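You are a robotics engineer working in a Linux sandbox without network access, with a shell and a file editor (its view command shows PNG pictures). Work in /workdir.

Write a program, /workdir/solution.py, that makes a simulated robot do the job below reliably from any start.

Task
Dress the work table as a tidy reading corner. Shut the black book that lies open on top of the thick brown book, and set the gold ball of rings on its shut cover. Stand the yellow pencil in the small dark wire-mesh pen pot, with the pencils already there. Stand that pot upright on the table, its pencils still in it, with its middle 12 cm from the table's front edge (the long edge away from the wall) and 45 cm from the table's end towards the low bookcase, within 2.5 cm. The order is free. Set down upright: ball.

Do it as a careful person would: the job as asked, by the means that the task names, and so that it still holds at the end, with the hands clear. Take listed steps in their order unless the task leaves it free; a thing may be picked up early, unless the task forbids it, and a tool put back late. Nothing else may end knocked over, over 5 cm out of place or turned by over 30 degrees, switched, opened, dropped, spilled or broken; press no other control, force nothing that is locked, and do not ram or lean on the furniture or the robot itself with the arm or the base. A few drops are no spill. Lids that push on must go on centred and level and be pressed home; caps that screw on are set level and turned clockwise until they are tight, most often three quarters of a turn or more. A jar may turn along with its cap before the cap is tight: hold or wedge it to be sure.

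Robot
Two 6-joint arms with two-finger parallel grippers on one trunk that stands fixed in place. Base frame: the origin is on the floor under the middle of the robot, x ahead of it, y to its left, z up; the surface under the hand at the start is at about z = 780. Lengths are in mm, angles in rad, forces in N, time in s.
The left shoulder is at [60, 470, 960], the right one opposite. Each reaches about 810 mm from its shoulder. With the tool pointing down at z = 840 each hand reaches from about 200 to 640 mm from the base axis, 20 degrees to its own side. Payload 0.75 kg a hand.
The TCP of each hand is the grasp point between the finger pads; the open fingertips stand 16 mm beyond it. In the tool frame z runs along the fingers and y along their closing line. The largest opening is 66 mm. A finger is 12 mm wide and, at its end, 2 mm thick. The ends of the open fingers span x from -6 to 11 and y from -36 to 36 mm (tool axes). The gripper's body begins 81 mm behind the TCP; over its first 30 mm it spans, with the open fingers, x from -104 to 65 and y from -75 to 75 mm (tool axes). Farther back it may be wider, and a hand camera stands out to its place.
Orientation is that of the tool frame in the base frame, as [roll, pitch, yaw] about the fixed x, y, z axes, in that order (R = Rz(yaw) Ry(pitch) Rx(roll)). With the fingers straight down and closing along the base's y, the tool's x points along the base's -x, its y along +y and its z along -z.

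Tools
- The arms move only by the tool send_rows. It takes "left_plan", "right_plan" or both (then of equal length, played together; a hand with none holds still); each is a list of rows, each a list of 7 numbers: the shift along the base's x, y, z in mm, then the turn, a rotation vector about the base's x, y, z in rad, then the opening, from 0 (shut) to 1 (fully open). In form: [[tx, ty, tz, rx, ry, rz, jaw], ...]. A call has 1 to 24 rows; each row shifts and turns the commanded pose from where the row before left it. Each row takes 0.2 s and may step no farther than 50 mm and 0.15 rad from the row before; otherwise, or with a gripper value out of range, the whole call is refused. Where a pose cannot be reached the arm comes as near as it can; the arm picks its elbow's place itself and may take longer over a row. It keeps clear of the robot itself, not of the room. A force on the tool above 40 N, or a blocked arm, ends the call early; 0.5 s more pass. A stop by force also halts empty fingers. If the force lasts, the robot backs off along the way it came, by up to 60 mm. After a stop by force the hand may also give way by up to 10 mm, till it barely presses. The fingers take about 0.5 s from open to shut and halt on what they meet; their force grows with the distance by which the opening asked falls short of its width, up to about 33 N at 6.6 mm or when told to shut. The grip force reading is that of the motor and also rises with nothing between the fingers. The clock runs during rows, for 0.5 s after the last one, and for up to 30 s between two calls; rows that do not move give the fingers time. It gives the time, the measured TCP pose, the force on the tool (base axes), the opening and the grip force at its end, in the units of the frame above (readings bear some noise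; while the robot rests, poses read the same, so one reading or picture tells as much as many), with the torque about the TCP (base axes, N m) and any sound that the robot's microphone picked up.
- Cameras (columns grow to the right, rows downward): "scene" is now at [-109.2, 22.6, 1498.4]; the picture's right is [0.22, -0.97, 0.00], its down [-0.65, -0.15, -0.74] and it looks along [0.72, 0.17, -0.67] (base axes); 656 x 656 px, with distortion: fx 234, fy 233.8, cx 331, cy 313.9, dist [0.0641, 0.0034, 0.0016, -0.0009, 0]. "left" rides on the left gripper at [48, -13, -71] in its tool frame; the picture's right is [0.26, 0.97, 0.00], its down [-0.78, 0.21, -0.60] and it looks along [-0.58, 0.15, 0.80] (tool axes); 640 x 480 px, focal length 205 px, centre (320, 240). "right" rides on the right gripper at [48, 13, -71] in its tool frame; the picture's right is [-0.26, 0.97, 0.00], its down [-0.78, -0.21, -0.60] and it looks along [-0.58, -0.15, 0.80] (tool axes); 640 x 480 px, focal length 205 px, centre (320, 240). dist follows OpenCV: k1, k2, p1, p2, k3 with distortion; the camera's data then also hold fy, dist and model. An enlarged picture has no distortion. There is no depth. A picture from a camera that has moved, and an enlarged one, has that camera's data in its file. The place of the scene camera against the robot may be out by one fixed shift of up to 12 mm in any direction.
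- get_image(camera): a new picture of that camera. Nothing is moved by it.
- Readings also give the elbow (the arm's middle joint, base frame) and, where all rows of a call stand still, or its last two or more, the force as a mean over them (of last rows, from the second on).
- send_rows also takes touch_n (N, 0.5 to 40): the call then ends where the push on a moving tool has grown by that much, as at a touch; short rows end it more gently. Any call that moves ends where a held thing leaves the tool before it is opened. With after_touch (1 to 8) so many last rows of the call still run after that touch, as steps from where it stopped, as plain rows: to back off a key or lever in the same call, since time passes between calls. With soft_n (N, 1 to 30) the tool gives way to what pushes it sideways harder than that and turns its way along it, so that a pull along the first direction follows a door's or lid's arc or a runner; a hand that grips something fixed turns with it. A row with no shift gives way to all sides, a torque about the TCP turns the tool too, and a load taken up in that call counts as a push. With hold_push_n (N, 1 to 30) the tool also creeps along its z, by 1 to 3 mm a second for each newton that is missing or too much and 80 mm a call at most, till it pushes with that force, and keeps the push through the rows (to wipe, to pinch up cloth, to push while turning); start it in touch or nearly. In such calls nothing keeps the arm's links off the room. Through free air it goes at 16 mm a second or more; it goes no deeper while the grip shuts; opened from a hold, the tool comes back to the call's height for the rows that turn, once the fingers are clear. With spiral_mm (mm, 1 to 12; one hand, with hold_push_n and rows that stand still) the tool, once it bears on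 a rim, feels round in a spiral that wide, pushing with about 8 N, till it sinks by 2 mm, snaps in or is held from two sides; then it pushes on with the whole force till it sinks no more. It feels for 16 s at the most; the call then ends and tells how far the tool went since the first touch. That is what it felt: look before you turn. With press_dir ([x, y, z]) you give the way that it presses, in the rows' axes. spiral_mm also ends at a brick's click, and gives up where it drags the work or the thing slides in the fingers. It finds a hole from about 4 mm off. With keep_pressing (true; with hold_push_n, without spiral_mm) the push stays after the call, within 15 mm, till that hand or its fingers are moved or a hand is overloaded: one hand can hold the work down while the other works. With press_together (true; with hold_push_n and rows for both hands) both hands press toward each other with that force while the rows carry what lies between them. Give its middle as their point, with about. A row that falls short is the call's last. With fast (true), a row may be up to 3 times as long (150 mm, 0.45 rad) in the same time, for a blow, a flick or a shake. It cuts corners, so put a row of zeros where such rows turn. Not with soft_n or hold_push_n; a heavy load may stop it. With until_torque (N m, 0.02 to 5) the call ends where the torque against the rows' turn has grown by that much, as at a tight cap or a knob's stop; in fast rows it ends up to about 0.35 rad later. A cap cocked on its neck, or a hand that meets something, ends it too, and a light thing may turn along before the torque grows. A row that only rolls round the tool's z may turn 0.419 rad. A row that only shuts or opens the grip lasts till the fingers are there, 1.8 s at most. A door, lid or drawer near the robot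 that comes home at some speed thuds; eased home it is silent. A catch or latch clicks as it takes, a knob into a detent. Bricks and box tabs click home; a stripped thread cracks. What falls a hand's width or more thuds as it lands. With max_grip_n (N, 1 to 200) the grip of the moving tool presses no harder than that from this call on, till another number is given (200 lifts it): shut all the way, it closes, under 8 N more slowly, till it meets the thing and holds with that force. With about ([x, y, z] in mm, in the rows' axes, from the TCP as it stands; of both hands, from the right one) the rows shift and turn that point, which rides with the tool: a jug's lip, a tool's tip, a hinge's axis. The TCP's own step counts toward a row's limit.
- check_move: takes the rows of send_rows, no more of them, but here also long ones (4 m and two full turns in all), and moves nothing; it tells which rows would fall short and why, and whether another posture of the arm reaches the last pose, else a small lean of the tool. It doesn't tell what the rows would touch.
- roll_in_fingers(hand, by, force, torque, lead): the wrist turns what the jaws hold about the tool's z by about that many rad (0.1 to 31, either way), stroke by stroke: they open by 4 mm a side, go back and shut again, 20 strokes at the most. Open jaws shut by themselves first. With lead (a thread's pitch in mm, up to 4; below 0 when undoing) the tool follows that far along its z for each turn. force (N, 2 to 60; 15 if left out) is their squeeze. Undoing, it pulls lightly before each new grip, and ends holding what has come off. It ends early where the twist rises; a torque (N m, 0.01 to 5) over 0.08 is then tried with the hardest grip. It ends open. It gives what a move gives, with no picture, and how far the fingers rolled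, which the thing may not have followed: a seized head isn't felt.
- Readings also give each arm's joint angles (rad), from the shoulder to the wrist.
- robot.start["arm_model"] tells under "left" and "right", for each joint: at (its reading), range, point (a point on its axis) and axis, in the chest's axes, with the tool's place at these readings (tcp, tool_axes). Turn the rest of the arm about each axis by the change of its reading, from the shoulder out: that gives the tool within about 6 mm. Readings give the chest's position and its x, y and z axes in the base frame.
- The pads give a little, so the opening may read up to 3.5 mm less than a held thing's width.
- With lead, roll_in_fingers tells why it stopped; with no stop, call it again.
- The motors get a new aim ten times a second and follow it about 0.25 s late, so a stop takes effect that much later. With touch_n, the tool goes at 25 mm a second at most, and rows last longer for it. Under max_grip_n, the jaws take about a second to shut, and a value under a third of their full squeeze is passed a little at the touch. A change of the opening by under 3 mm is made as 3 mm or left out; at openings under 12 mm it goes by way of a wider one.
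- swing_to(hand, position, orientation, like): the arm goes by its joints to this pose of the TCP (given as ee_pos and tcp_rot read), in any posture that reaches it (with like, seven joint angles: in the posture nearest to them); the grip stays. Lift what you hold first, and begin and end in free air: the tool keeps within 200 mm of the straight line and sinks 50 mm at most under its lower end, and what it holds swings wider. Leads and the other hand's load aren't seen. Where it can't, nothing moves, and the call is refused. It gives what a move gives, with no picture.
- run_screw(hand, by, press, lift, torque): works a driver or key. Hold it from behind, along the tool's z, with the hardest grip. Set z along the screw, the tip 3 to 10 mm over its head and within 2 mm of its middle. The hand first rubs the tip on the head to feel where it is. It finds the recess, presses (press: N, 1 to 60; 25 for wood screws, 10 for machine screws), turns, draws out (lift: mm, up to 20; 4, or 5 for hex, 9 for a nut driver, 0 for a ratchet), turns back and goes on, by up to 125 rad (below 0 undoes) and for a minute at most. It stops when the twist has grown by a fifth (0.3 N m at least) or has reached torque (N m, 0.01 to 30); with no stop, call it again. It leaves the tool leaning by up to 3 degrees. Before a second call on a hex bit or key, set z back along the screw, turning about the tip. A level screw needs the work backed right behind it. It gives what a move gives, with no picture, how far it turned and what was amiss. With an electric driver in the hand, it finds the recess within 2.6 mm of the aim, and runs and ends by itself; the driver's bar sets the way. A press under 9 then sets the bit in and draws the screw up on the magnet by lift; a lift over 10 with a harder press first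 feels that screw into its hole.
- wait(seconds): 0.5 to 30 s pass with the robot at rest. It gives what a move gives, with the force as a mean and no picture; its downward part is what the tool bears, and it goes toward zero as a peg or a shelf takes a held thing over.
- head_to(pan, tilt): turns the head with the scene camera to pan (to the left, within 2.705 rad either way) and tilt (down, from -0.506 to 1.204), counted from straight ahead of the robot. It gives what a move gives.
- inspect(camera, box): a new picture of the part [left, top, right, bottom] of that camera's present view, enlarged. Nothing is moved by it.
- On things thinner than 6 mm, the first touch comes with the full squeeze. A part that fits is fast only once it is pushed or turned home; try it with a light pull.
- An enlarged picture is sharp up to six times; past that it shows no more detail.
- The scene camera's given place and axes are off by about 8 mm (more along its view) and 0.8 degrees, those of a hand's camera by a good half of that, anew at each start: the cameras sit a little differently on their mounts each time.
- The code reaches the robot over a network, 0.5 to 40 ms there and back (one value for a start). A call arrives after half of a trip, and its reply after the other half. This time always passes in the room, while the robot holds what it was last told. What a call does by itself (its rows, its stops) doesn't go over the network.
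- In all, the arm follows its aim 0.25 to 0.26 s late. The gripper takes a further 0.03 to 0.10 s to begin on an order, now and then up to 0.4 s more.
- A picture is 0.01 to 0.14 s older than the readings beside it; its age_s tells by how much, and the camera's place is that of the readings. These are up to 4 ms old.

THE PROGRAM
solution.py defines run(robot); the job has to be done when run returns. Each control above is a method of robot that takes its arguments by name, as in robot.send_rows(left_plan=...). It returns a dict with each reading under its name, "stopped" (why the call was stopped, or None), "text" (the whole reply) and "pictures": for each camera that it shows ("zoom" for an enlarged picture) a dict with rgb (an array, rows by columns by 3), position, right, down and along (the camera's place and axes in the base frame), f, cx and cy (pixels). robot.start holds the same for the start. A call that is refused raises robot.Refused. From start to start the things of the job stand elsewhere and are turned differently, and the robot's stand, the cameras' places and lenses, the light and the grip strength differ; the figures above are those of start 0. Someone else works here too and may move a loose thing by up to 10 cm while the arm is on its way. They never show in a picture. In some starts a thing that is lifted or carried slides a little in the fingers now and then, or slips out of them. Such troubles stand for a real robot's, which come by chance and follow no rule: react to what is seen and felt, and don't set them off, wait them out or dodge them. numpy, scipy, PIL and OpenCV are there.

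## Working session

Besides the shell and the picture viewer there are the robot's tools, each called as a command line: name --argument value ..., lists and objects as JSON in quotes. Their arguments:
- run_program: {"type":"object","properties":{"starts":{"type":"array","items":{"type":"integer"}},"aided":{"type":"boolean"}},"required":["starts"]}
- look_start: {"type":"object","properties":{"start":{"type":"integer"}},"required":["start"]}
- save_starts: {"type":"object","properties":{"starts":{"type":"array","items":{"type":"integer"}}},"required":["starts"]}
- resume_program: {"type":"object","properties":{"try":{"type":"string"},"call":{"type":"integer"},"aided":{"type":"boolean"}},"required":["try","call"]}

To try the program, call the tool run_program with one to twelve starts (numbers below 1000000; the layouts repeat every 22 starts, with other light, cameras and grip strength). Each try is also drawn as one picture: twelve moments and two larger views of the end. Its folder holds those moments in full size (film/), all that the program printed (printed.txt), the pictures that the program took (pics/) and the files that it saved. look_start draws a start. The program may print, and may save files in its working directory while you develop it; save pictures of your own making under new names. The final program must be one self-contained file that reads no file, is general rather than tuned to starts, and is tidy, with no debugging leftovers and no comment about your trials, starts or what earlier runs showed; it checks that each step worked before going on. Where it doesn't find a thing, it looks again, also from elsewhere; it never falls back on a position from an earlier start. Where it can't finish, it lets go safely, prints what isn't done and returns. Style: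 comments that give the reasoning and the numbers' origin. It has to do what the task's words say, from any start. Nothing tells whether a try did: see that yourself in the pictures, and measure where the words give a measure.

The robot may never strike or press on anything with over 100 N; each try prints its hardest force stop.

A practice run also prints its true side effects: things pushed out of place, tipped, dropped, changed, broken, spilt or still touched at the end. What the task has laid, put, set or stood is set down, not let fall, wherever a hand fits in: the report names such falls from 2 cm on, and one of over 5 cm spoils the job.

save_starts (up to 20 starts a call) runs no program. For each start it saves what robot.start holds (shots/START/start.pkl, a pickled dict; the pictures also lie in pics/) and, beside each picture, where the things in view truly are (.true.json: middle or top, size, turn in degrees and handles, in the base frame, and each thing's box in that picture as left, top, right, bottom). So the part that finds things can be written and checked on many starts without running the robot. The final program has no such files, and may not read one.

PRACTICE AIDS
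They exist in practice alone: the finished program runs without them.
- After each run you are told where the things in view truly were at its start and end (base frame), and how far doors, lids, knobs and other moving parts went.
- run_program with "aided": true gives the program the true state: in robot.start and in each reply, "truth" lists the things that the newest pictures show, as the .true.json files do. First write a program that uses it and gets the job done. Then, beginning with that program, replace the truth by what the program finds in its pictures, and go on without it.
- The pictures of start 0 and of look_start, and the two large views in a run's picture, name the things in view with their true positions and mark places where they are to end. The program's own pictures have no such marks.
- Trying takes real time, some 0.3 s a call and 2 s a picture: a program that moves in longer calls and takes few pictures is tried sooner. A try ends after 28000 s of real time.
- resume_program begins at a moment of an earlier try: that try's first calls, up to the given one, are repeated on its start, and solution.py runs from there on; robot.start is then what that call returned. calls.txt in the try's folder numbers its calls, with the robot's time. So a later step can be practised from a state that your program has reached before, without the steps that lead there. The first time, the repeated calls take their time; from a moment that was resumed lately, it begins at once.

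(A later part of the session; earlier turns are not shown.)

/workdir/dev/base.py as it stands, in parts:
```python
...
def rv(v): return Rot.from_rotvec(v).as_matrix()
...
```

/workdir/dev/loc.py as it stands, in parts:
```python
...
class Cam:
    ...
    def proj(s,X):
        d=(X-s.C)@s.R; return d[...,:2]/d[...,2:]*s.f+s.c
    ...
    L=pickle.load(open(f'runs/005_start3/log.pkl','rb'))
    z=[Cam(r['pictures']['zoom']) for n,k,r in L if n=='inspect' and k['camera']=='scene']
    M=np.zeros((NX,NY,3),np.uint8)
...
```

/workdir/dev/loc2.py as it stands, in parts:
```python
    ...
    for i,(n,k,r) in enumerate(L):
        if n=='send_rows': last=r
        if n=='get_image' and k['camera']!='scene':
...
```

View /workdir/pics/a.png

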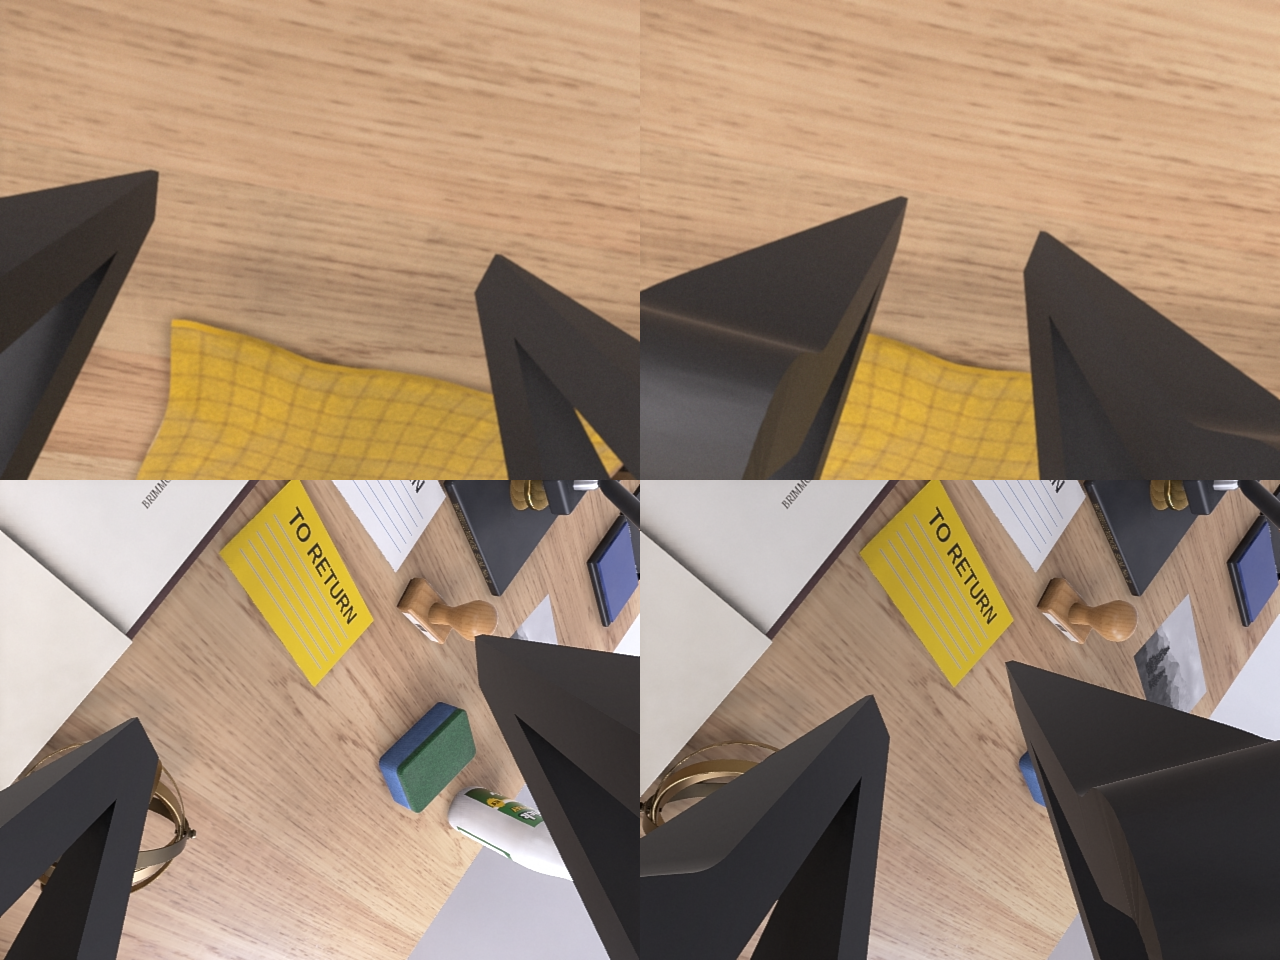

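```bash
cd /workdir; cat > dev/fing.py <<'E'
from loc import *
from scipy.optimize import least_squares
from scipy.ndimage import map_coordinates
np.set_printoptions(precision=2)
MOUNT={'left':(np.array([48.1,-12.7,-70.9]),np.array([[0.2561, -0.7756, -0.5769], [0.9666, 0.2053, 0.1531], [-0.0003, -0.5968, 0.8024]])),
'right':(np.array([48.,12.8,-69.4]),np.array([[-0.2558, -0.7758, -0.5768], [0.9667, -0.2053, -0.1525], [-0.0001, -0.5967, 0.8025]]))}
# polyline: outer, A', A, B, inner  (x, y beyond pad, z)
F0=np.array([[18,10,-4],[10,1.2,14],[10,0,14],[-2,0,14],[-6,0,-10.]])
def samples(F,w):
    P=[];T=[];S=[]
    for s in(-1,1):
        Q=F*[1,s,1]+[0,s*w/2,0]
        for a,b,n in((0,1,10),(2,3,6),(3,4,10)):
            for t in np.linspace(.15,.85,n): P.append(Q[a]+t*(Q[b]-Q[a])); T.append(Q[b]-Q[a]); S.append(s)
    return np.array(P),np.array(T),np.array(S)
def pr(h,x,f,c,P):
    C,R=MOUNT[h]; d=(P-C-x[...,None,:3])@(rv(x[3:])@R if x.shape[-1]>3 else R); return d[...,:2]/d[...,2:]*f+c
def normals(h,x,f,c,P,T,S):
    t=pr(h,x,f,c,P+T*.01)-pr(h,x,f,c,P); t/=np.linalg.norm(t,axis=1)[:,None]; return np.c_[-t[:,1],t[:,0]]*S[:,None]
def edges(g,uv,n,r):
    k=np.arange(-r,r+.01,.25); p=uv[:,None]+k[:,None]*n[:,None]
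    v=map_coordinates(g,[p[...,1],p[...,0]],order=1,mode='nearest'); d=v[:,4:]-v[:,:-4]; i=d.argmax(1)
    return uv+k[i+2][:,None]*n,d.max(1)
data=[]
for s in range(22):
    st=pickle.load(open(f'shots/{s}/start.pkl','rb'))
    for h in MOUNT: data.append(((s,h),h,66.,Cam(st['pictures'][h])))
for s,run in((3,5),(10,5),(19,5),(14,6)):
    for n,k,r in pickle.load(open(f'runs/00{run}_start{s}/log.pkl','rb')):
        if n=='send_rows': last=r
        if n=='inspect' and k['box']==[200,130,440,310] and last[k['camera']+'_gripper_width']>20: data.append(((s,k['camera']),k['camera'],last[k['camera']+'_gripper_width'],Cam(r['pictures']['zoom'])))
keys=sorted({d[0] for d in data}); X={}
GR=np.stack(np.meshgrid(*[np.arange(-15,16,1.)]*3),-1).reshape(-1,3)
gs=[cv2.GaussianBlur(np.minimum(d[3].rgb.max(-1),130).astype(np.float32),(0,0),.8) for d in data]
F=F0.copy()
def coarse():
  for (k,h,w,c),g in zip(data[:44],gs):
    P,T,S=samples(F,w); n=normals(h,np.zeros(3),c.f,c.c,P,T,S); uv=pr(h,GR,c.f,c.c,P)
    a=uv+2.5*n; b=uv-2.5*n; I=lambda p:g[np.clip(p[...,1].round().astype(int),0,479),np.clip(p[...,0].round().astype(int),0,639)]
    sc=(I(a)-I(b)).mean(1); X[k]=np.r_[GR[sc.argmax()],0,0,0]
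for it in range(6):
    if it<3: coarse()
    obs=[]
    for (k,h,w,c),g in zip(data,gs):
        P,T,S=samples(F,w); n=normals(h,X[k],c.f,c.c,P,T,S); uv=pr(h,X[k],c.f,c.c,P); e,st=edges(g,uv,n,(4 if it<4 else 2)*c.f/205); obs.append((e,n,st>4))
    def unpack(z):
        f=F.copy(); f[0,:2]=z[:2]; f[1,0]=f[2,0]=z[2]; f[1:4,2]=z[3]; f[3,0]=z[4]; f[4,0]=z[5]; f[1,1]=z[6]; return f
    def res(z):
        f=unpack(z); xs=z[7:].reshape(-1,6); o=[]
        for (k,h,w,c),(e,n,ok) in zip(data,obs):
            o.append((((pr(h,xs[keys.index(k)],c.f,c.c,samples(f,w)[0])-e)*n).sum(1)*ok)*(1 if c.f<300 else .7)/.3)
        return np.concatenate(o+[(xs[:,:3]/4).ravel(),(xs[:,3:]/.008).ravel()])
    z=np.r_[F[0,:2],F[2,0],F[2,2],F[3,0],F[4,0],F[1,1],np.concatenate([X[k] for k in keys])]
    from scipy.sparse import lil_matrix
    sp=lil_matrix((len(res(z)),len(z)),dtype=int); i=0
    for d in data: j=7+6*keys.index(d[0]); sp[i:i+52,:7]=1; sp[i:i+52,j:j+6]=1; i+=52
    for a in(0,3):
        for j in range(len(keys)):
            for b in range(3): sp[i,7+6*j+a+b]=1; i+=1
    r=least_squares(res,z,loss='soft_l1',jac_sparsity=sp,x_scale='jac',max_nfev=25); F=unpack(r.x); xs=r.x[7:].reshape(-1,6)
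    for k,x in zip(keys,xs): X[k]=x
    print(it,F.tolist(),np.median(abs(r.fun))*.3,xs.mean(0),xs.std(0),flush=True)
for k in keys: print(k,X[k][:3],np.degrees(X[k][3:]))
E
python3 dev/fing.py
```

```text
0 [[22.033056990358016, 20.772486048439497, -4.0], [9.06536023143271, 10.885958551100872, 32.65886310550443], [9.06536023143271, 0.0, 32.65886310550443], [-1.6817550086662503, 0.0, 32.65886310550443], [-9.313007962803553, 0.0, -10.0]] 0.30866947693375174 [-0.49  0.64 20.04  0.    0.01  0.  ] [4.7  3.41 5.93 0.02 0.01 0.02]
1 [[21.78357832644413, 11.304395422083463, -4.0], [8.607637133702871, 9.939260824173667, 34.79099280270221], [8.607637133702871, 0.0, 34.79099280270221], [-1.8699815193516636, 0.0, 34.79099280270221], [-10.503610223109314, 0.0, -10.0]] 0.11039509202242563 [3.6  2.23 8.89 0.   0.   0.01] [5.51 8.99 9.44 0.02 0.03 0.03]
2 [[20.36457342590254, 12.924340322638958, -4.0], [8.856686464399854, 6.9274937410333575, 34.41515098953553], [8.856686464399854, 0.0, 34.41515098953553], [-0.22986890488737383, 0.0, 34.41515098953553], [-9.319313418652246, 0.0, -10.0]] 0.16994610903574014 [4.46 2.31 8.48 0.01 0.   0.01] [4.29 5.97 7.43 0.03 0.02 0.02]
3 [[14.789050651560313, 12.831245737001181, -4.0], [7.684442674450965, 3.685791585719251, 25.067184206575558], [7.684442674450965, 0.0, 25.067184206575558], [-1.6757429653370348, 0.0, 25.067184206575558], [-7.961738352560743, 0.0, -10.0]] 0.19019569684428841 [ 2.26  1.61 -0.35  0.01  0.    0.01] [4.16 4.7  8.33 0.05 0.02 0.03]
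4 [[14.316905202574416, 10.613224138898659, -4.0], [7.791403311520004, 1.6506378652388667, 23.125912979315434], [7.791403311520004, 0.0, 23.125912979315434], [-2.0083721072985603, 0.0, 23.125912979315434], [-7.675431055377644, 0.0, -10.0]] 0.155256461167091 [ 1.36  1.2  -0.57  0.01  0.    0.01] [4.13 4.34 8.02 0.05 0.01 0.03]
5 [[13.207588747731291, 9.702938756156339, -4.0], [7.50411473496381, 1.3198376507006369, 20.17686501266303], [7.50411473496381, 0.0, 20.17686501266303], [-2.2927935022640034, 0.0, 20.17686501266303], [-7.467867532573749, 0.0, -10.0]] 0.18371595372037802 [ 0.5   1.23 -1.76  0.   -0.    0.01] [4.29 4.16 7.6  0.04 0.01 0.03]
(0, 'left') [ 10.55   2.89 -21.5 ] [-2.02  0.48 -0.32]
(0, 'right') [-6.45  0.14  5.51] [-1.59 -0.62 -0.52]
(1, 'left') [-1.51 -4.96 -7.04] [ 1.22 -0.19 -1.17]
(1, 'right') [-2.89 -0.12 -6.08] [-5.16  0.25  0.01]
(2, 'left') [  5.98   2.03 -19.02] [ 6.19  2.04 -0.22]
(2, 'right') [ 2.46 -7.16  1.36] [-0.88 -0.06 -0.32]
(3, 'left') [-3.01  2.55  3.39] [ 1.66 -1.13  0.37]
(3, 'right') [-0.1   4.3  -0.88] [-1.21  0.32  0.36]
(4, 'left') [ 1.46 -0.71  5.92] [ 1.65 -0.06 -0.15]
(4, 'right') [ 0.61  0.82 -2.12] [-1.87  0.35  0.61]
(5, 'left') [ 3.6   2.2  -3.39] [2.62 0.04 1.45]
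(5, 'right') [-2.41 -2.26  2.77] [-1.17 -0.2  -0.63]
(6, 'left') [3.26 4.74 1.39] [1.52 0.11 1.29]
(6, 'right') [ 1.8  -0.48  0.15] [-1.12 -0.66  0.5 ]
(7, 'left') [-2.9   2.27 10.26] [ 1.28 -0.45  0.46]
(7, 'right') [ 2.72 -3.08 -0.57] [-1.37  0.33  0.25]
(8, 'left') [-0.72  6.38 -6.35] [1.76 0.1  1.91]
(8, 'right') [ 1.9  -1.41 -1.29] [-1.74 -0.34 -0.91]
(9, 'left') [ 4.54  7.46 -5.56] [0.78 0.16 2.53]
(9, 'right') [ 2.38 -4.94  3.36] [-1.39 -0.    0.06]
(10, 'left') [-7.52  6.58  9.85] [ 2.49 -0.1   0.89]
(10, 'right') [-4.28  5.22 -3.88] [-1.32 -0.6   3.97]
(11, 'left') [  6.65  -3.18 -22.63] [ 4.16  0.47 -0.1 ]
(11, 'right') [ 1.58 -0.9  -0.2 ] [-2.69 -0.33 -1.14]
(12, 'left') [-11.31   8.71  10.89] [ 8.48  0.72 -0.01]
(12, 'right') [-1.58  5.56  0.11] [ 0.21 -3.27  2.19]
(13, 'left') [2.45 4.42 3.66] [ 1.85 -0.65  2.47]
(13, 'right') [ 4.38 -0.06 -0.45] [-0.86  0.11  0.69]
(14, 'left') [ 5.32 -1.1  -1.04] [ 1.03  0.78 -0.19]
(14, 'right') [ 3.15 -0.25 -4.82] [-1.59  0.71 -0.97]
(15, 'left') [  5.22   8.13 -10.89] [0.7  0.85 2.62]
(15, 'right') [ 1.46 -3.59 -0.63] [-1.41  0.67 -0.64]
(16, 'left') [  2.77   5.94 -13.46] [0.05 0.44 2.7 ]
(16, 'right') [ 4.31 -6.18 -6.02] [-0.4  -0.65  0.21]
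(17, 'left') [-3.9   0.56 -2.02] [ 3.03 -0.06 -0.66]
(17, 'right') [-4.83 -0.75 11.16] [-2.19 -0.08 -0.53]
(18, 'left') [-0.51 -3.64 -0.89] [-0.15  0.41 -2.5 ]
(18, 'right') [ 1.32  0.34 -0.65] [-1.57  0.04 -0.44]
(19, 'left') [-4.36  4.4   5.39] [ 1.58 -0.47  0.68]
(19, 'right') [-4.67 -0.32  8.52] [-0.65 -0.13 -0.1 ]
(20, 'left') [ 2.38 11.95 -7.01] [2.83 0.35 6.14]
(20, 'right') [-3.71  1.9  -6.82] [-1.97 -0.19  0.65]
(21, 'left') [-0.97 -0.46 -0.35] [ 1.65 -0.71 -0.39]
(21, 'right') [ 7.36  0.22 -5.42] [-1.8  -0.06 -0.96]
```

```bash
cd /workdir; cat > dev/fing2.py <<'E'
from loc import *
from scipy.optimize import least_squares
np.set_printoptions(precision=2)
MOUNT={'left':(np.array([48.1,-12.7,-70.9]),np.array([[0.2561, -0.7756, -0.5769], [0.9666, 0.2053, 0.1531], [-0.0003, -0.5968, 0.8024]])),
'right':(np.array([48.,12.8,-69.4]),np.array([[-0.2558, -0.7758, -0.5768], [0.9667, -0.2053, -0.1525], [-0.0001, -0.5967, 0.8025]]))}
tiles=[]
for s,run in((3,5),(10,5),(19,5),(14,6)):
    D={}
    for n,k,r in pickle.load(open(f'runs/00{run}_start{s}/log.pkl','rb')):
        if n=='send_rows': last=r
        if n=='inspect' and k['box']==[200,130,440,310] and last[k['camera']+'_gripper_width']>20 and k['camera']=='left':
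            c=Cam(r['pictures']['zoom']); w=last['left_gripper_width']
            v=cv2.resize(cv2.GaussianBlur(c.rgb[...,0],(0,0),.7),None,fx=4,fy=4,interpolation=cv2.INTER_CUBIC)
            th,_=cv2.threshold(v,0,255,cv2.THRESH_OTSU)
            cs=sorted(cv2.findContours((v<th).astype(np.uint8),cv2.RETR_EXTERNAL,cv2.CHAIN_APPROX_NONE)[0],key=cv2.contourArea)[-2:]
            cs.sort(key=lambda c:c[:,0,0].mean()); out=[]
            for sg,ct in zip((-1,1),cs):
                p=cv2.approxPolyDP(ct,8,True)[:,0]/4.-.375; i=p[:,1].argmin()
                pts=np.array([p[(i+j*(1 if sg>0 else -1))%len(p)] for j in(-1,0,1,2,3)])
                print(s,w,sg,pts.round(1).tolist())
                # on pad plane
                C,R=MOUNT['left']; d=np.c_[(pts-c.c)/c.f,np.ones(5)]@R.T
                D.setdefault(sg,[]).append((w,d))
    for sg in D:
        for j in (1,2):
            A=[];b=[]
            for w,d in D[sg]:
                u=d[j]/np.linalg.norm(d[j]); M=np.eye(3)-np.outer(u,u); A.append(M); b.append(-M@[0,sg*w/2,0])
            print('   ',s,sg,j,np.linalg.lstsq(np.vstack(A),np.concatenate(b),rcond=None)[0]+MOUNT['left'][0])
E
python3 dev/fing2.py
```

```text
3 32.9 -1 [[-0.4, 173.6], [236.9, 136.6], [245.4, 139.1], [235.9, 192.9], [128.4, 479.4]]
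3 32.9 1 [[441.9, 190.6], [432.4, 188.1], [411.4, 235.6], [440.9, 479.4], [572.1, 479.4]]
3 66.1 -1 [[-0.4, 116.9], [125.1, 110.9], [142.9, 112.9], [140.1, 169.6], [-0.4, 432.6]]
3 66.1 1 [[528.9, 213.1], [518.4, 210.1], [493.6, 257.6], [541.1, 479.4], [639.4, 479.4]]
    3 -1 1 [15.14 -0.61 10.1 ]
    3 -1 2 [12.69  0.47 16.53]
    3 1 1 [11.96  0.86 17.29]
    3 1 2 [ 2.4   0.27 15.97]
10 33.0 -1 [[-0.4, 156.9], [203.6, 131.9], [223.6, 133.1], [214.9, 194.1], [99.1, 479.4]]
10 33.0 1 [[442.9, 189.6], [430.6, 186.1], [409.1, 241.9], [436.9, 479.4], [571.9, 479.4]]
10 66.0 -1 [[-0.4, 105.1], [97.6, 102.4], [110.6, 104.9], [110.6, 167.4], [-0.4, 356.1]]
10 66.0 1 [[537.6, 213.1], [525.1, 209.9], [498.4, 259.6], [546.9, 479.4], [639.4, 479.4]]
    10 -1 1 [13.13 -6.05 14.63]
    10 -1 2 [15.68 -2.52  9.22]
    10 1 1 [15.63 -2.4   9.03]
    10 1 2 [ 5.06 -1.97  9.55]
19 33.0 -1 [[-0.4, 166.9], [218.1, 138.1], [232.9, 139.9], [224.9, 193.9], [112.9, 479.4]]
19 33.0 1 [[437.1, 192.4], [425.6, 189.1], [405.6, 239.1], [433.9, 479.4], [566.4, 479.4]]
19 66.0 -1 [[-0.4, 114.6], [115.4, 111.1], [127.9, 113.4], [125.6, 172.6], [52.9, 304.6]]
19 66.0 1 [[639.4, 271.9], [514.1, 211.1], [489.6, 257.6], [537.6, 479.4], [639.4, 479.4]]
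    19 -1 1 [11.81 -3.83 16.46]
    19 -1 2 [12.96 -1.31 14.24]
    19 1 1 [12.69 -1.19 14.48]
    19 1 2 [ 2.53 -1.03 14.63]
14 66.0 -1 [[-0.4, 197.1], [146.1, 170.1], [157.1, 171.4], [153.6, 219.9], [26.9, 479.4]]
14 66.0 1 [[502.1, 255.1], [495.4, 254.1], [474.1, 294.9], [508.1, 479.4], [639.4, 479.4]]
14 46.0 -1 [[-0.4, 235.4], [204.4, 183.1], [212.6, 184.6], [206.4, 230.6], [105.6, 479.4]]
14 46.0 1 [[457.6, 245.1], [448.1, 242.6], [429.1, 283.6], [455.1, 479.4], [559.1, 479.4]]
14 26.0 -1 [[50.1, 269.6], [258.4, 196.4], [266.4, 197.9], [248.9, 270.9], [179.1, 479.4]]
14 26.0 1 [[406.6, 232.1], [399.9, 231.1], [382.9, 271.1], [399.1, 479.4], [639.4, 479.4]]
    14 -1 1 [ 1.68  1.16 19.1 ]
    14 -1 2 [ 0.84  2.6  21.02]
    14 1 1 [ 0.6   2.75 20.55]
    14 1 2 [-8.86  2.36 19.62]
```

```bash
cd /workdir; cat > dev/fing3.py <<'E'
src=open('/workdir/dev/fing.py').read()
exec(src[:src.index('data=[]')])
F0=np.array([[11,12,-20],[5,1.6,0],[5,0,0],[-5,0,0],[-10,0,-28.]])
data=[]
for s,run in((3,5),(10,5),(19,5),(14,6)):
    for n,k,r in pickle.load(open(f'runs/00{run}_start{s}/log.pkl','rb')):
        if n=='send_rows': last=r
        if n=='inspect' and k['box']==[200,130,440,310] and last[k['camera']+'_gripper_width']>20 and k['camera']=='left': data.append(((s,k['camera']),k['camera'],last[k['camera']+'_gripper_width'],Cam(r['pictures']['zoom'])))
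keys=sorted({d[0] for d in data})
X={(3,'left'):[-7.3,-.6,-16.9],(10,'left'):[-10.5,2.3,-9.2],(19,'left'):[-7.7,1.2,-14.4],(14,'left'):[4.2,-2.6,-20.5]}
X={k:np.r_[v,0,0,0] for k,v in X.items()}
gs=[cv2.GaussianBlur(np.minimum(d[3].rgb.max(-1),130).astype(np.float32),(0,0),.8) for d in data]
F=F0.copy()
for it in range(5):
    obs=[]
    for (k,h,w,c),g in zip(data,gs):
        P,T,S=samples(F,w); n=normals(h,X[k],c.f,c.c,P,T,S); uv=pr(h,X[k],c.f,c.c,P); e,st=edges(g,uv,n,25 if it<2 else 5); obs.append((e,n,st>4))
    def unpack(z):
        f=F.copy(); f[0,:2]=z[:2]; f[1,0]=f[2,0]=z[2]; f[3,0]=-z[2]; f[4,0]=z[3]; f[1,1]=z[4]; return f
    def res(z):
        f=unpack(z); xs=z[5:].reshape(-1,6); o=[]
        for (k,h,w,c),(e,n,ok) in zip(data,obs):
            o.append((((pr(h,xs[keys.index(k)],c.f,c.c,samples(f,w)[0])-e)*n).sum(1)*ok)/.5)
        return np.concatenate(o+[(xs[:,3:]/.008).ravel()])
    z=np.r_[F[0,:2],F[2,0],F[4,0],F[1,1],np.concatenate([X[k] for k in keys])]
    r=least_squares(res,z,loss='soft_l1',x_scale='jac'); F=unpack(r.x); xs=r.x[5:].reshape(-1,6)
    for k,x in zip(keys,xs): X[k]=x
    print(it,F.round(2).tolist(),np.median(abs(r.fun))*.5,np.mean([o[2].mean() for o in obs]))
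for k in keys: print(k,X[k][:3],np.degrees(X[k][3:]))
print((r.fun[:52*len(data)].reshape(-1,52).mean(0)*.5).round(1))
E
python3 dev/fing3.py
```

```text
0 [[9.18, 5.48, -20.0], [4.92, 1.42, 0.0], [4.92, 0.0, 0.0], [-4.92, 0.0, 0.0], [-9.59, 0.0, -28.0]] 0.533873658378776 1.0
1 [[9.52, 7.76, -20.0], [5.0, 1.34, 0.0], [5.0, 0.0, 0.0], [-5.0, 0.0, 0.0], [-9.14, 0.0, -28.0]] 0.41409423553396885 1.0
2 [[9.43, 8.64, -20.0], [5.01, 1.39, 0.0], [5.01, 0.0, 0.0], [-5.01, 0.0, 0.0], [-9.04, 0.0, -28.0]] 0.43179740270290057 0.9871794871794872
3 [[9.31, 9.11, -20.0], [5.01, 1.36, 0.0], [5.01, 0.0, 0.0], [-5.01, 0.0, 0.0], [-9.03, 0.0, -28.0]] 0.4083806844424215 0.9807692307692307
4 [[9.35, 8.91, -20.0], [4.99, 1.42, 0.0], [4.99, 0.0, 0.0], [-4.99, 0.0, 0.0], [-9.04, 0.0, -28.0]] 0.41481425688440576 0.9786324786324787
(3, 'left') [ -6.78   0.5  -16.88] [ 0.68 -0.39 -0.13]
(10, 'left') [-9.94  3.16 -8.96] [ 0.47 -0.51  0.16]
(14, 'left') [  3.19  -0.73 -21.44] [1.07 0.7  0.14]
(19, 'left') [ -7.79   2.66 -14.72] [0.79 0.02 0.23]
[ 0.2  0.2  0.1  0.2  0.2 -0.   0.1  0.   0.   0.1 -0.2 -0.1 -0.4 -0.4 -0.4 -0.5  0.5  0.8  1.2  1.6  2.1  2.3  2.1  1.7  1.2  0.8 -0.2 -0.2 -0.2 -0.1 -0.1 -0.1 -0.1 -0.1 -0.1  0.   0.3  0.2  0.2
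  0.1  0.1  0.1  0.2  0.1  0.  -0.1 -0.3 -0.6 -0.7 -0.8 -0.7 -1. ]
```

```bash
cd /workdir; cat > dev/ball0.py <<'E'
from loc import *
from scipy.optimize import least_squares, minimize
from scipy.ndimage import map_coordinates
np.set_printoptions(precision=2)
def views(s):
    L=pickle.load(open(f'runs/005_start{s}/log.pkl','rb')); V=[]
    for i,h,C,R,uv,X in pickle.load(open(f'dev/loc{s}.pkl','rb')):
        if h=='right' and L[i+1][0]=='inspect' and L[i+1][1]['box']!=[200,130,440,310]:
            c=Cam(L[i+1][2]['pictures']['zoom']); c.C=C; c.R=R; V.append(c)
    T={t['name']:t for t in L[0][2]['truth']}
    return V,T
def tensor(rgb,s=1.0):
    g=cv2.GaussianBlur(np.log(rgb.astype(np.float32)+8),(0,0),s)
    gx=cv2.Sobel(g,-1,1,0)/8; gy=cv2.Sobel(g,-1,0,1)/8
    a,b,c=(gx*gx).sum(-1),(gx*gy).sum(-1),(gy*gy).sum(-1); m=a+c
    w=1/(m+.06**2)
    return np.stack([(a-c)*w,2*b*w],-1)
def circ(nn,R,w,N=90):
    nn=np.atleast_2d(nn); u=np.cross(nn,[.3,.5,.81]); u/=np.linalg.norm(u,axis=1)[:,None]; v=np.cross(nn,u)
    t=np.linspace(0,2*np.pi,N,endpoint=False); p=u[:,None]*np.cos(t)[:,None]+v[:,None]*np.sin(t)[:,None]; d=np.cross(nn[:,None],p)
    return np.concatenate([p*R+nn[:,None]*w/2,p*R-nn[:,None]*w/2],1),np.concatenate([d,d],1)
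def score(V,TT,ctr,nn,R,w):
    P,D=circ(nn,R,w); s=0
    for c,T in zip(V,TT):
        uv=c.proj(P+ctr); t=c.proj(P+ctr+D*.1)-uv; t/=np.linalg.norm(t,axis=-1,keepdims=True)
        e=cv2.remap(T,uv[...,0].astype(np.float32),uv[...,1].astype(np.float32),cv2.INTER_LINEAR)
        s=s+(e[...,0]*(t[...,1]**2-t[...,0]**2)-e[...,1]*2*t[...,0]*t[...,1]).mean(1)
    return s/len(V)
if __name__=='__main__':
  for s in (3,10):
    V,T=views(s); ctr=np.array(T['ring ball ornament']['centre']); a=np.array(T['outer swivel ring']['axis']); a/=np.linalg.norm(a)
    n=np.cross([0,0,1],a); n/=np.linalg.norm(n); r=np.cross(a,n); F=np.array([a,n,r])
    TT=[tensor(c.rgb,1.5) for c in V]; TT=[cv2.GaussianBlur(t,(0,0),2) for t in TT]
    best=max(((score(V,TT,ctr+[x,y,z],n,48,10)[0],x,y,z) for x in range(-20,21,2) for y in range(-16,17,2) for z in (-2,0,2))); print(best)
    TT=[tensor(c.rgb,1.2) for c in V]
    f=lambda x:-score(V,TT,ctr+x[:3],rv(x[3:6]/50)@n,x[6],x[7])[0]
    o=minimize(f,np.r_[best[1:],0,0,0,48,10],method='Powell'); print(o.x,o.fun); ctr=ctr+o.x[:3]
    k=np.arange(6000)+.5; z=k/6000; ph=k*2.399963; NN=np.c_[np.sqrt(1-z*z)*np.cos(ph),np.sqrt(1-z*z)*np.sin(ph),z]
    for R in np.arange(39,49,1.):
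        sc=score(V,TT,ctr,NN,R,o.x[7]); i=sc.argmax()
        f=lambda x:-score(V,TT,ctr,rv(x[:3]/50)@NN[i],x[3],x[4])[0]
        q=minimize(f,np.r_[0,0,0,R,o.x[7]],method='Powell'); m=F@rv(q.x[:3]/50)@NN[i]; m*=np.sign(m[1])
        print(R,sc[i].round(2),-q.fun.round(2),q.x[3:],m,np.degrees([np.arctan2(m[2],m[1]),np.arctan2(m[0],m[1])]))
E
python3 dev/ball0.py
```

```text
(np.float64(0.2150033519917239), -8, 6, 0)
[ -7.3    5.16   0.08 -10.97   0.    -1.16  47.24   9.21] -0.42068337180132076
39.0 0.22 0.36 [43.21 25.94] [-0.07  0.33 -0.94] [-70.89 -12.77]
40.0 0.26 0.43 [42.96  9.55] [-0.01  0.45 -0.89] [-63.46  -1.23]
41.0 0.3 0.44 [43.46  9.  ] [ 0.02  0.45 -0.89] [-63.05   2.33]
42.0 0.38 0.44 [43.48  8.82] [ 0.03  0.45 -0.89] [-63.12   3.33]
43.0 0.42 0.44 [43.48  8.79] [ 0.03  0.45 -0.89] [-63.08   3.35]
44.0 0.44 0.5 [44.62 10.16] [0.01 0.12 0.99] [82.98  4.48]
45.0 0.47 0.49 [44.91  9.11] [-0.03  0.13  0.99] [ 82.81 -11.73]
46.0 0.33 0.5 [44.67  9.25] [-0.01  0.12  0.99] [83.06 -4.35]
47.0 0.4 0.42 [47.26  9.19] [ 0.02  1.   -0.02] [-1.05  1.06]
48.0 0.35 0.42 [47.22  9.12] [ 0.02  1.   -0.02] [-1.06  1.11]
(np.float64(0.1775016145852601), 14, -8, 2)
[14.67 -8.88  3.76  7.66 -0.    0.27 48.84  9.79] -0.41469547984751626
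39.0 0.17 0.19 [39.45 10.38] [-0.19  0.4  -0.9 ] [-65.93 -25.29]
40.0 0.19 0.37 [46.18  7.17] [-0.06  0.35 -0.94] [-69.75  -9.42]
41.0 0.21 0.33 [43.54 13.61] [-0.05  0.42 -0.91] [-65.17  -6.22]
42.0 0.26 0.36 [43.33  9.26] [-0.01  0.91  0.41] [24.49 -0.41]
43.0 0.31 0.44 [44.61 10.16] [ 0.    0.48 -0.88] [-61.59   0.36]
44.0 0.38 0.44 [44.6  10.06] [ 0.    0.48 -0.88] [-61.61   0.27]
45.0 0.39 0.44 [44.62 10.03] [ 0.    0.48 -0.88] [-61.45   0.32]
46.0 0.47 0.49 [46.13  9.57] [-0.01  0.11  0.99] [83.54 -3.12]
47.0 0.38 0.5 [46.29  9.34] [-0.02  0.1   0.99] [ 84.01 -11.48]
48.0 0.36 0.41 [47.91  9.38] [-0.88  0.47  0.09] [ 10.82 -62.03]
```

```bash
cd /workdir; cat > dev/ball1.py <<'E'
from ball0 import *
def normals_of(g):
    # body frame (a,n,r)
    ph=np.radians(g[:3]); N=[[0,1,0],[-np.sin(g[3])*np.cos(g[4]),np.cos(g[3]),np.sin(g[3])*np.sin(g[4])]]+[[0,np.cos(p),np.sin(p)] for p in ph]
    return np.array(N)
def visible(C,P,N,RR,WW):
    d=P-C; L=np.linalg.norm(d,axis=-1); d=d/L[:,None]; vis=np.ones(len(P),bool)
    for n,R,w in zip(N,RR,WW):
        dn=d@n; cn=C@n; A=1-dn*dn; B=d@C-dn*cn; Q=C@C-cn*cn-R*R; D=B*B-A*Q; s=np.sqrt(np.maximum(D,0))
        for t in((-B-s)/A,(-B+s)/A): vis&=~((D>0)&(abs(cn+t*dn)<w/2+.5)&(t<L-1.5))
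    return vis
def pts(g,N=120):
    NN=normals_of(g); o=[circ(n,R,w,N) for n,R,w in zip(NN,g[5:10],g[10:15])]
    return np.concatenate([p[0] for p,d in o]),np.concatenate([d[0] for p,d in o]),NN
def snap(T,uv,nr,r):
    k=np.arange(-r,r+.01,.5); p=(uv[:,None]+k[:,None]*nr[:,None]).astype(np.float32)
    e=cv2.remap(T,p[...,0],p[...,1],cv2.INTER_LINEAR); s=e[...,0]*(nr[:,:1]**2-nr[:,1:]**2)+e[...,1]*2*nr[:,:1]*nr[:,1:]
    i=(s*(1-.3*(k/r)**2)).argmax(1); return uv+k[i][:,None]*nr,s[np.arange(len(i)),i]
def tensor2(rgb,s):
    g=cv2.GaussianBlur(np.log(rgb.astype(np.float32)+8),(0,0),s)
    gx=cv2.Sobel(g,-1,1,0)/8; gy=cv2.Sobel(g,-1,0,1)/8
    a,b,c=(gx*gx).sum(-1),(gx*gy).sum(-1),(gy*gy).sum(-1); w=1/np.sqrt(a+c+1e-4)
    return np.stack([(a-c)*w,2*b*w],-1)
if __name__=='__main__':
    g=np.r_[83.5,-62,24.5,np.radians(62),.1,48,47,45.6,44.2,42.8,[9.5]*5]
    VV=[];X=[]
    for s,off in((3,[-7.3,5.2,0]),(10,[14.7,-8.9,3.8])):
        V,T=views(s); ctr=np.array(T['ring ball ornament']['centre'])+off; a=np.array(T['outer swivel ring']['axis']); a/=np.linalg.norm(a)
        n=np.cross([0,0,1],a); n/=np.linalg.norm(n); r=np.cross(a,n); F=np.array([a,n,r])
        for c in V: c.C=F@(c.C-ctr)*(48/47.24 if s==3 else 48/48.84); c.R=F@c.R; c.F=F; VV.append(c)
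    TT=[tensor2(c.rgb,1.2) for c in VV]
    for it in range(7):
        P,D,NN=pts(g); obs=[]
        for c,T in zip(VV,TT):
            uv=c.proj(P); t=c.proj(P+D*.1)-uv; t/=np.linalg.norm(t,axis=1,keepdims=True); nr=np.c_[-t[:,1],t[:,0]]
            e,st=snap(T,uv,nr,8 if it<3 else 4); obs.append((e,nr,visible(c.C,P,NN,g[5:10],g[10:15])&(st>.03)))
        C0=[(c.C.copy(),c.R.copy()) for c in VV]
        def res(z):
            gg=z[:15].copy(); gg[5]=48; P=pts(gg)[0]; o=[]
            for c,(C,R),x,(e,nr,ok) in zip(VV,C0,z[15:].reshape(-1,6),obs):
                c.C=C+x[:3]; c.R=rv(x[3:]/100)@R; o.append(((c.proj(P)-e)*nr).sum(1)[ok])
            return np.concatenate(o+[[z[5]-48]])
        r=least_squares(res,np.r_[g,np.zeros(6*len(VV))],loss='cauchy',f_scale=1.,max_nfev=15); res(r.x); g=r.x[:15]
        print(g[:3],np.degrees(g[3:5]),g[5:],np.median(abs(r.fun)))
    ims=[]
    for c in VV:
        im=c.rgb.copy(); P,D,NN=pts(g); v=visible(c.C,P,NN,g[5:10],g[10:15])
        for u in c.proj(P[v]): cv2.circle(im,tuple(int(round(a)) for a in u),1,(0,0,255),-1)
        ims.append(im[:,80:560])
    cv2.imwrite('pics/a.png',np.vstack([np.hstack(ims[0:3]),np.hstack(ims[5:8])])[...,::-1])
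E
python3 dev/ball1.py
```

```text
[ 84.14 -62.09  23.98] [61.94  5.65] [48.   46.8  45.29 43.76 42.78  9.44  9.27 10.01  9.56  9.16] 0.7452429059268744
[ 84.18 -62.28  23.93] [61.96  5.69] [48.   46.75 45.24 43.61 42.77  9.43  9.23  9.98  9.5   9.14] 0.6723542663639075
[ 84.2  -62.35  23.92] [61.96  5.7 ] [48.   46.76 45.24 43.58 42.79  9.44  9.24  9.99  9.5   9.13] 0.5563009582047816
[ 84.18 -62.26  23.92] [61.96  5.73] [48.   46.75 45.22 43.63 42.78  9.43  9.25  9.95  9.56  9.14] 0.548600284020854
[ 84.22 -62.22  23.92] [61.95  5.73] [48.   46.75 45.22 43.65 42.76  9.43  9.24  9.97  9.57  9.14] 0.5235142849355228
[ 84.21 -62.22  23.93] [61.96  5.73] [48.   46.76 45.22 43.65 42.77  9.43  9.24  9.99  9.57  9.14] 0.5141372921303698
[ 84.22 -62.22  23.92] [61.96  5.73] [48.   46.75 45.21 43.65 42.76  9.43  9.24  9.97  9.58  9.14] 0.5111808445198449
```

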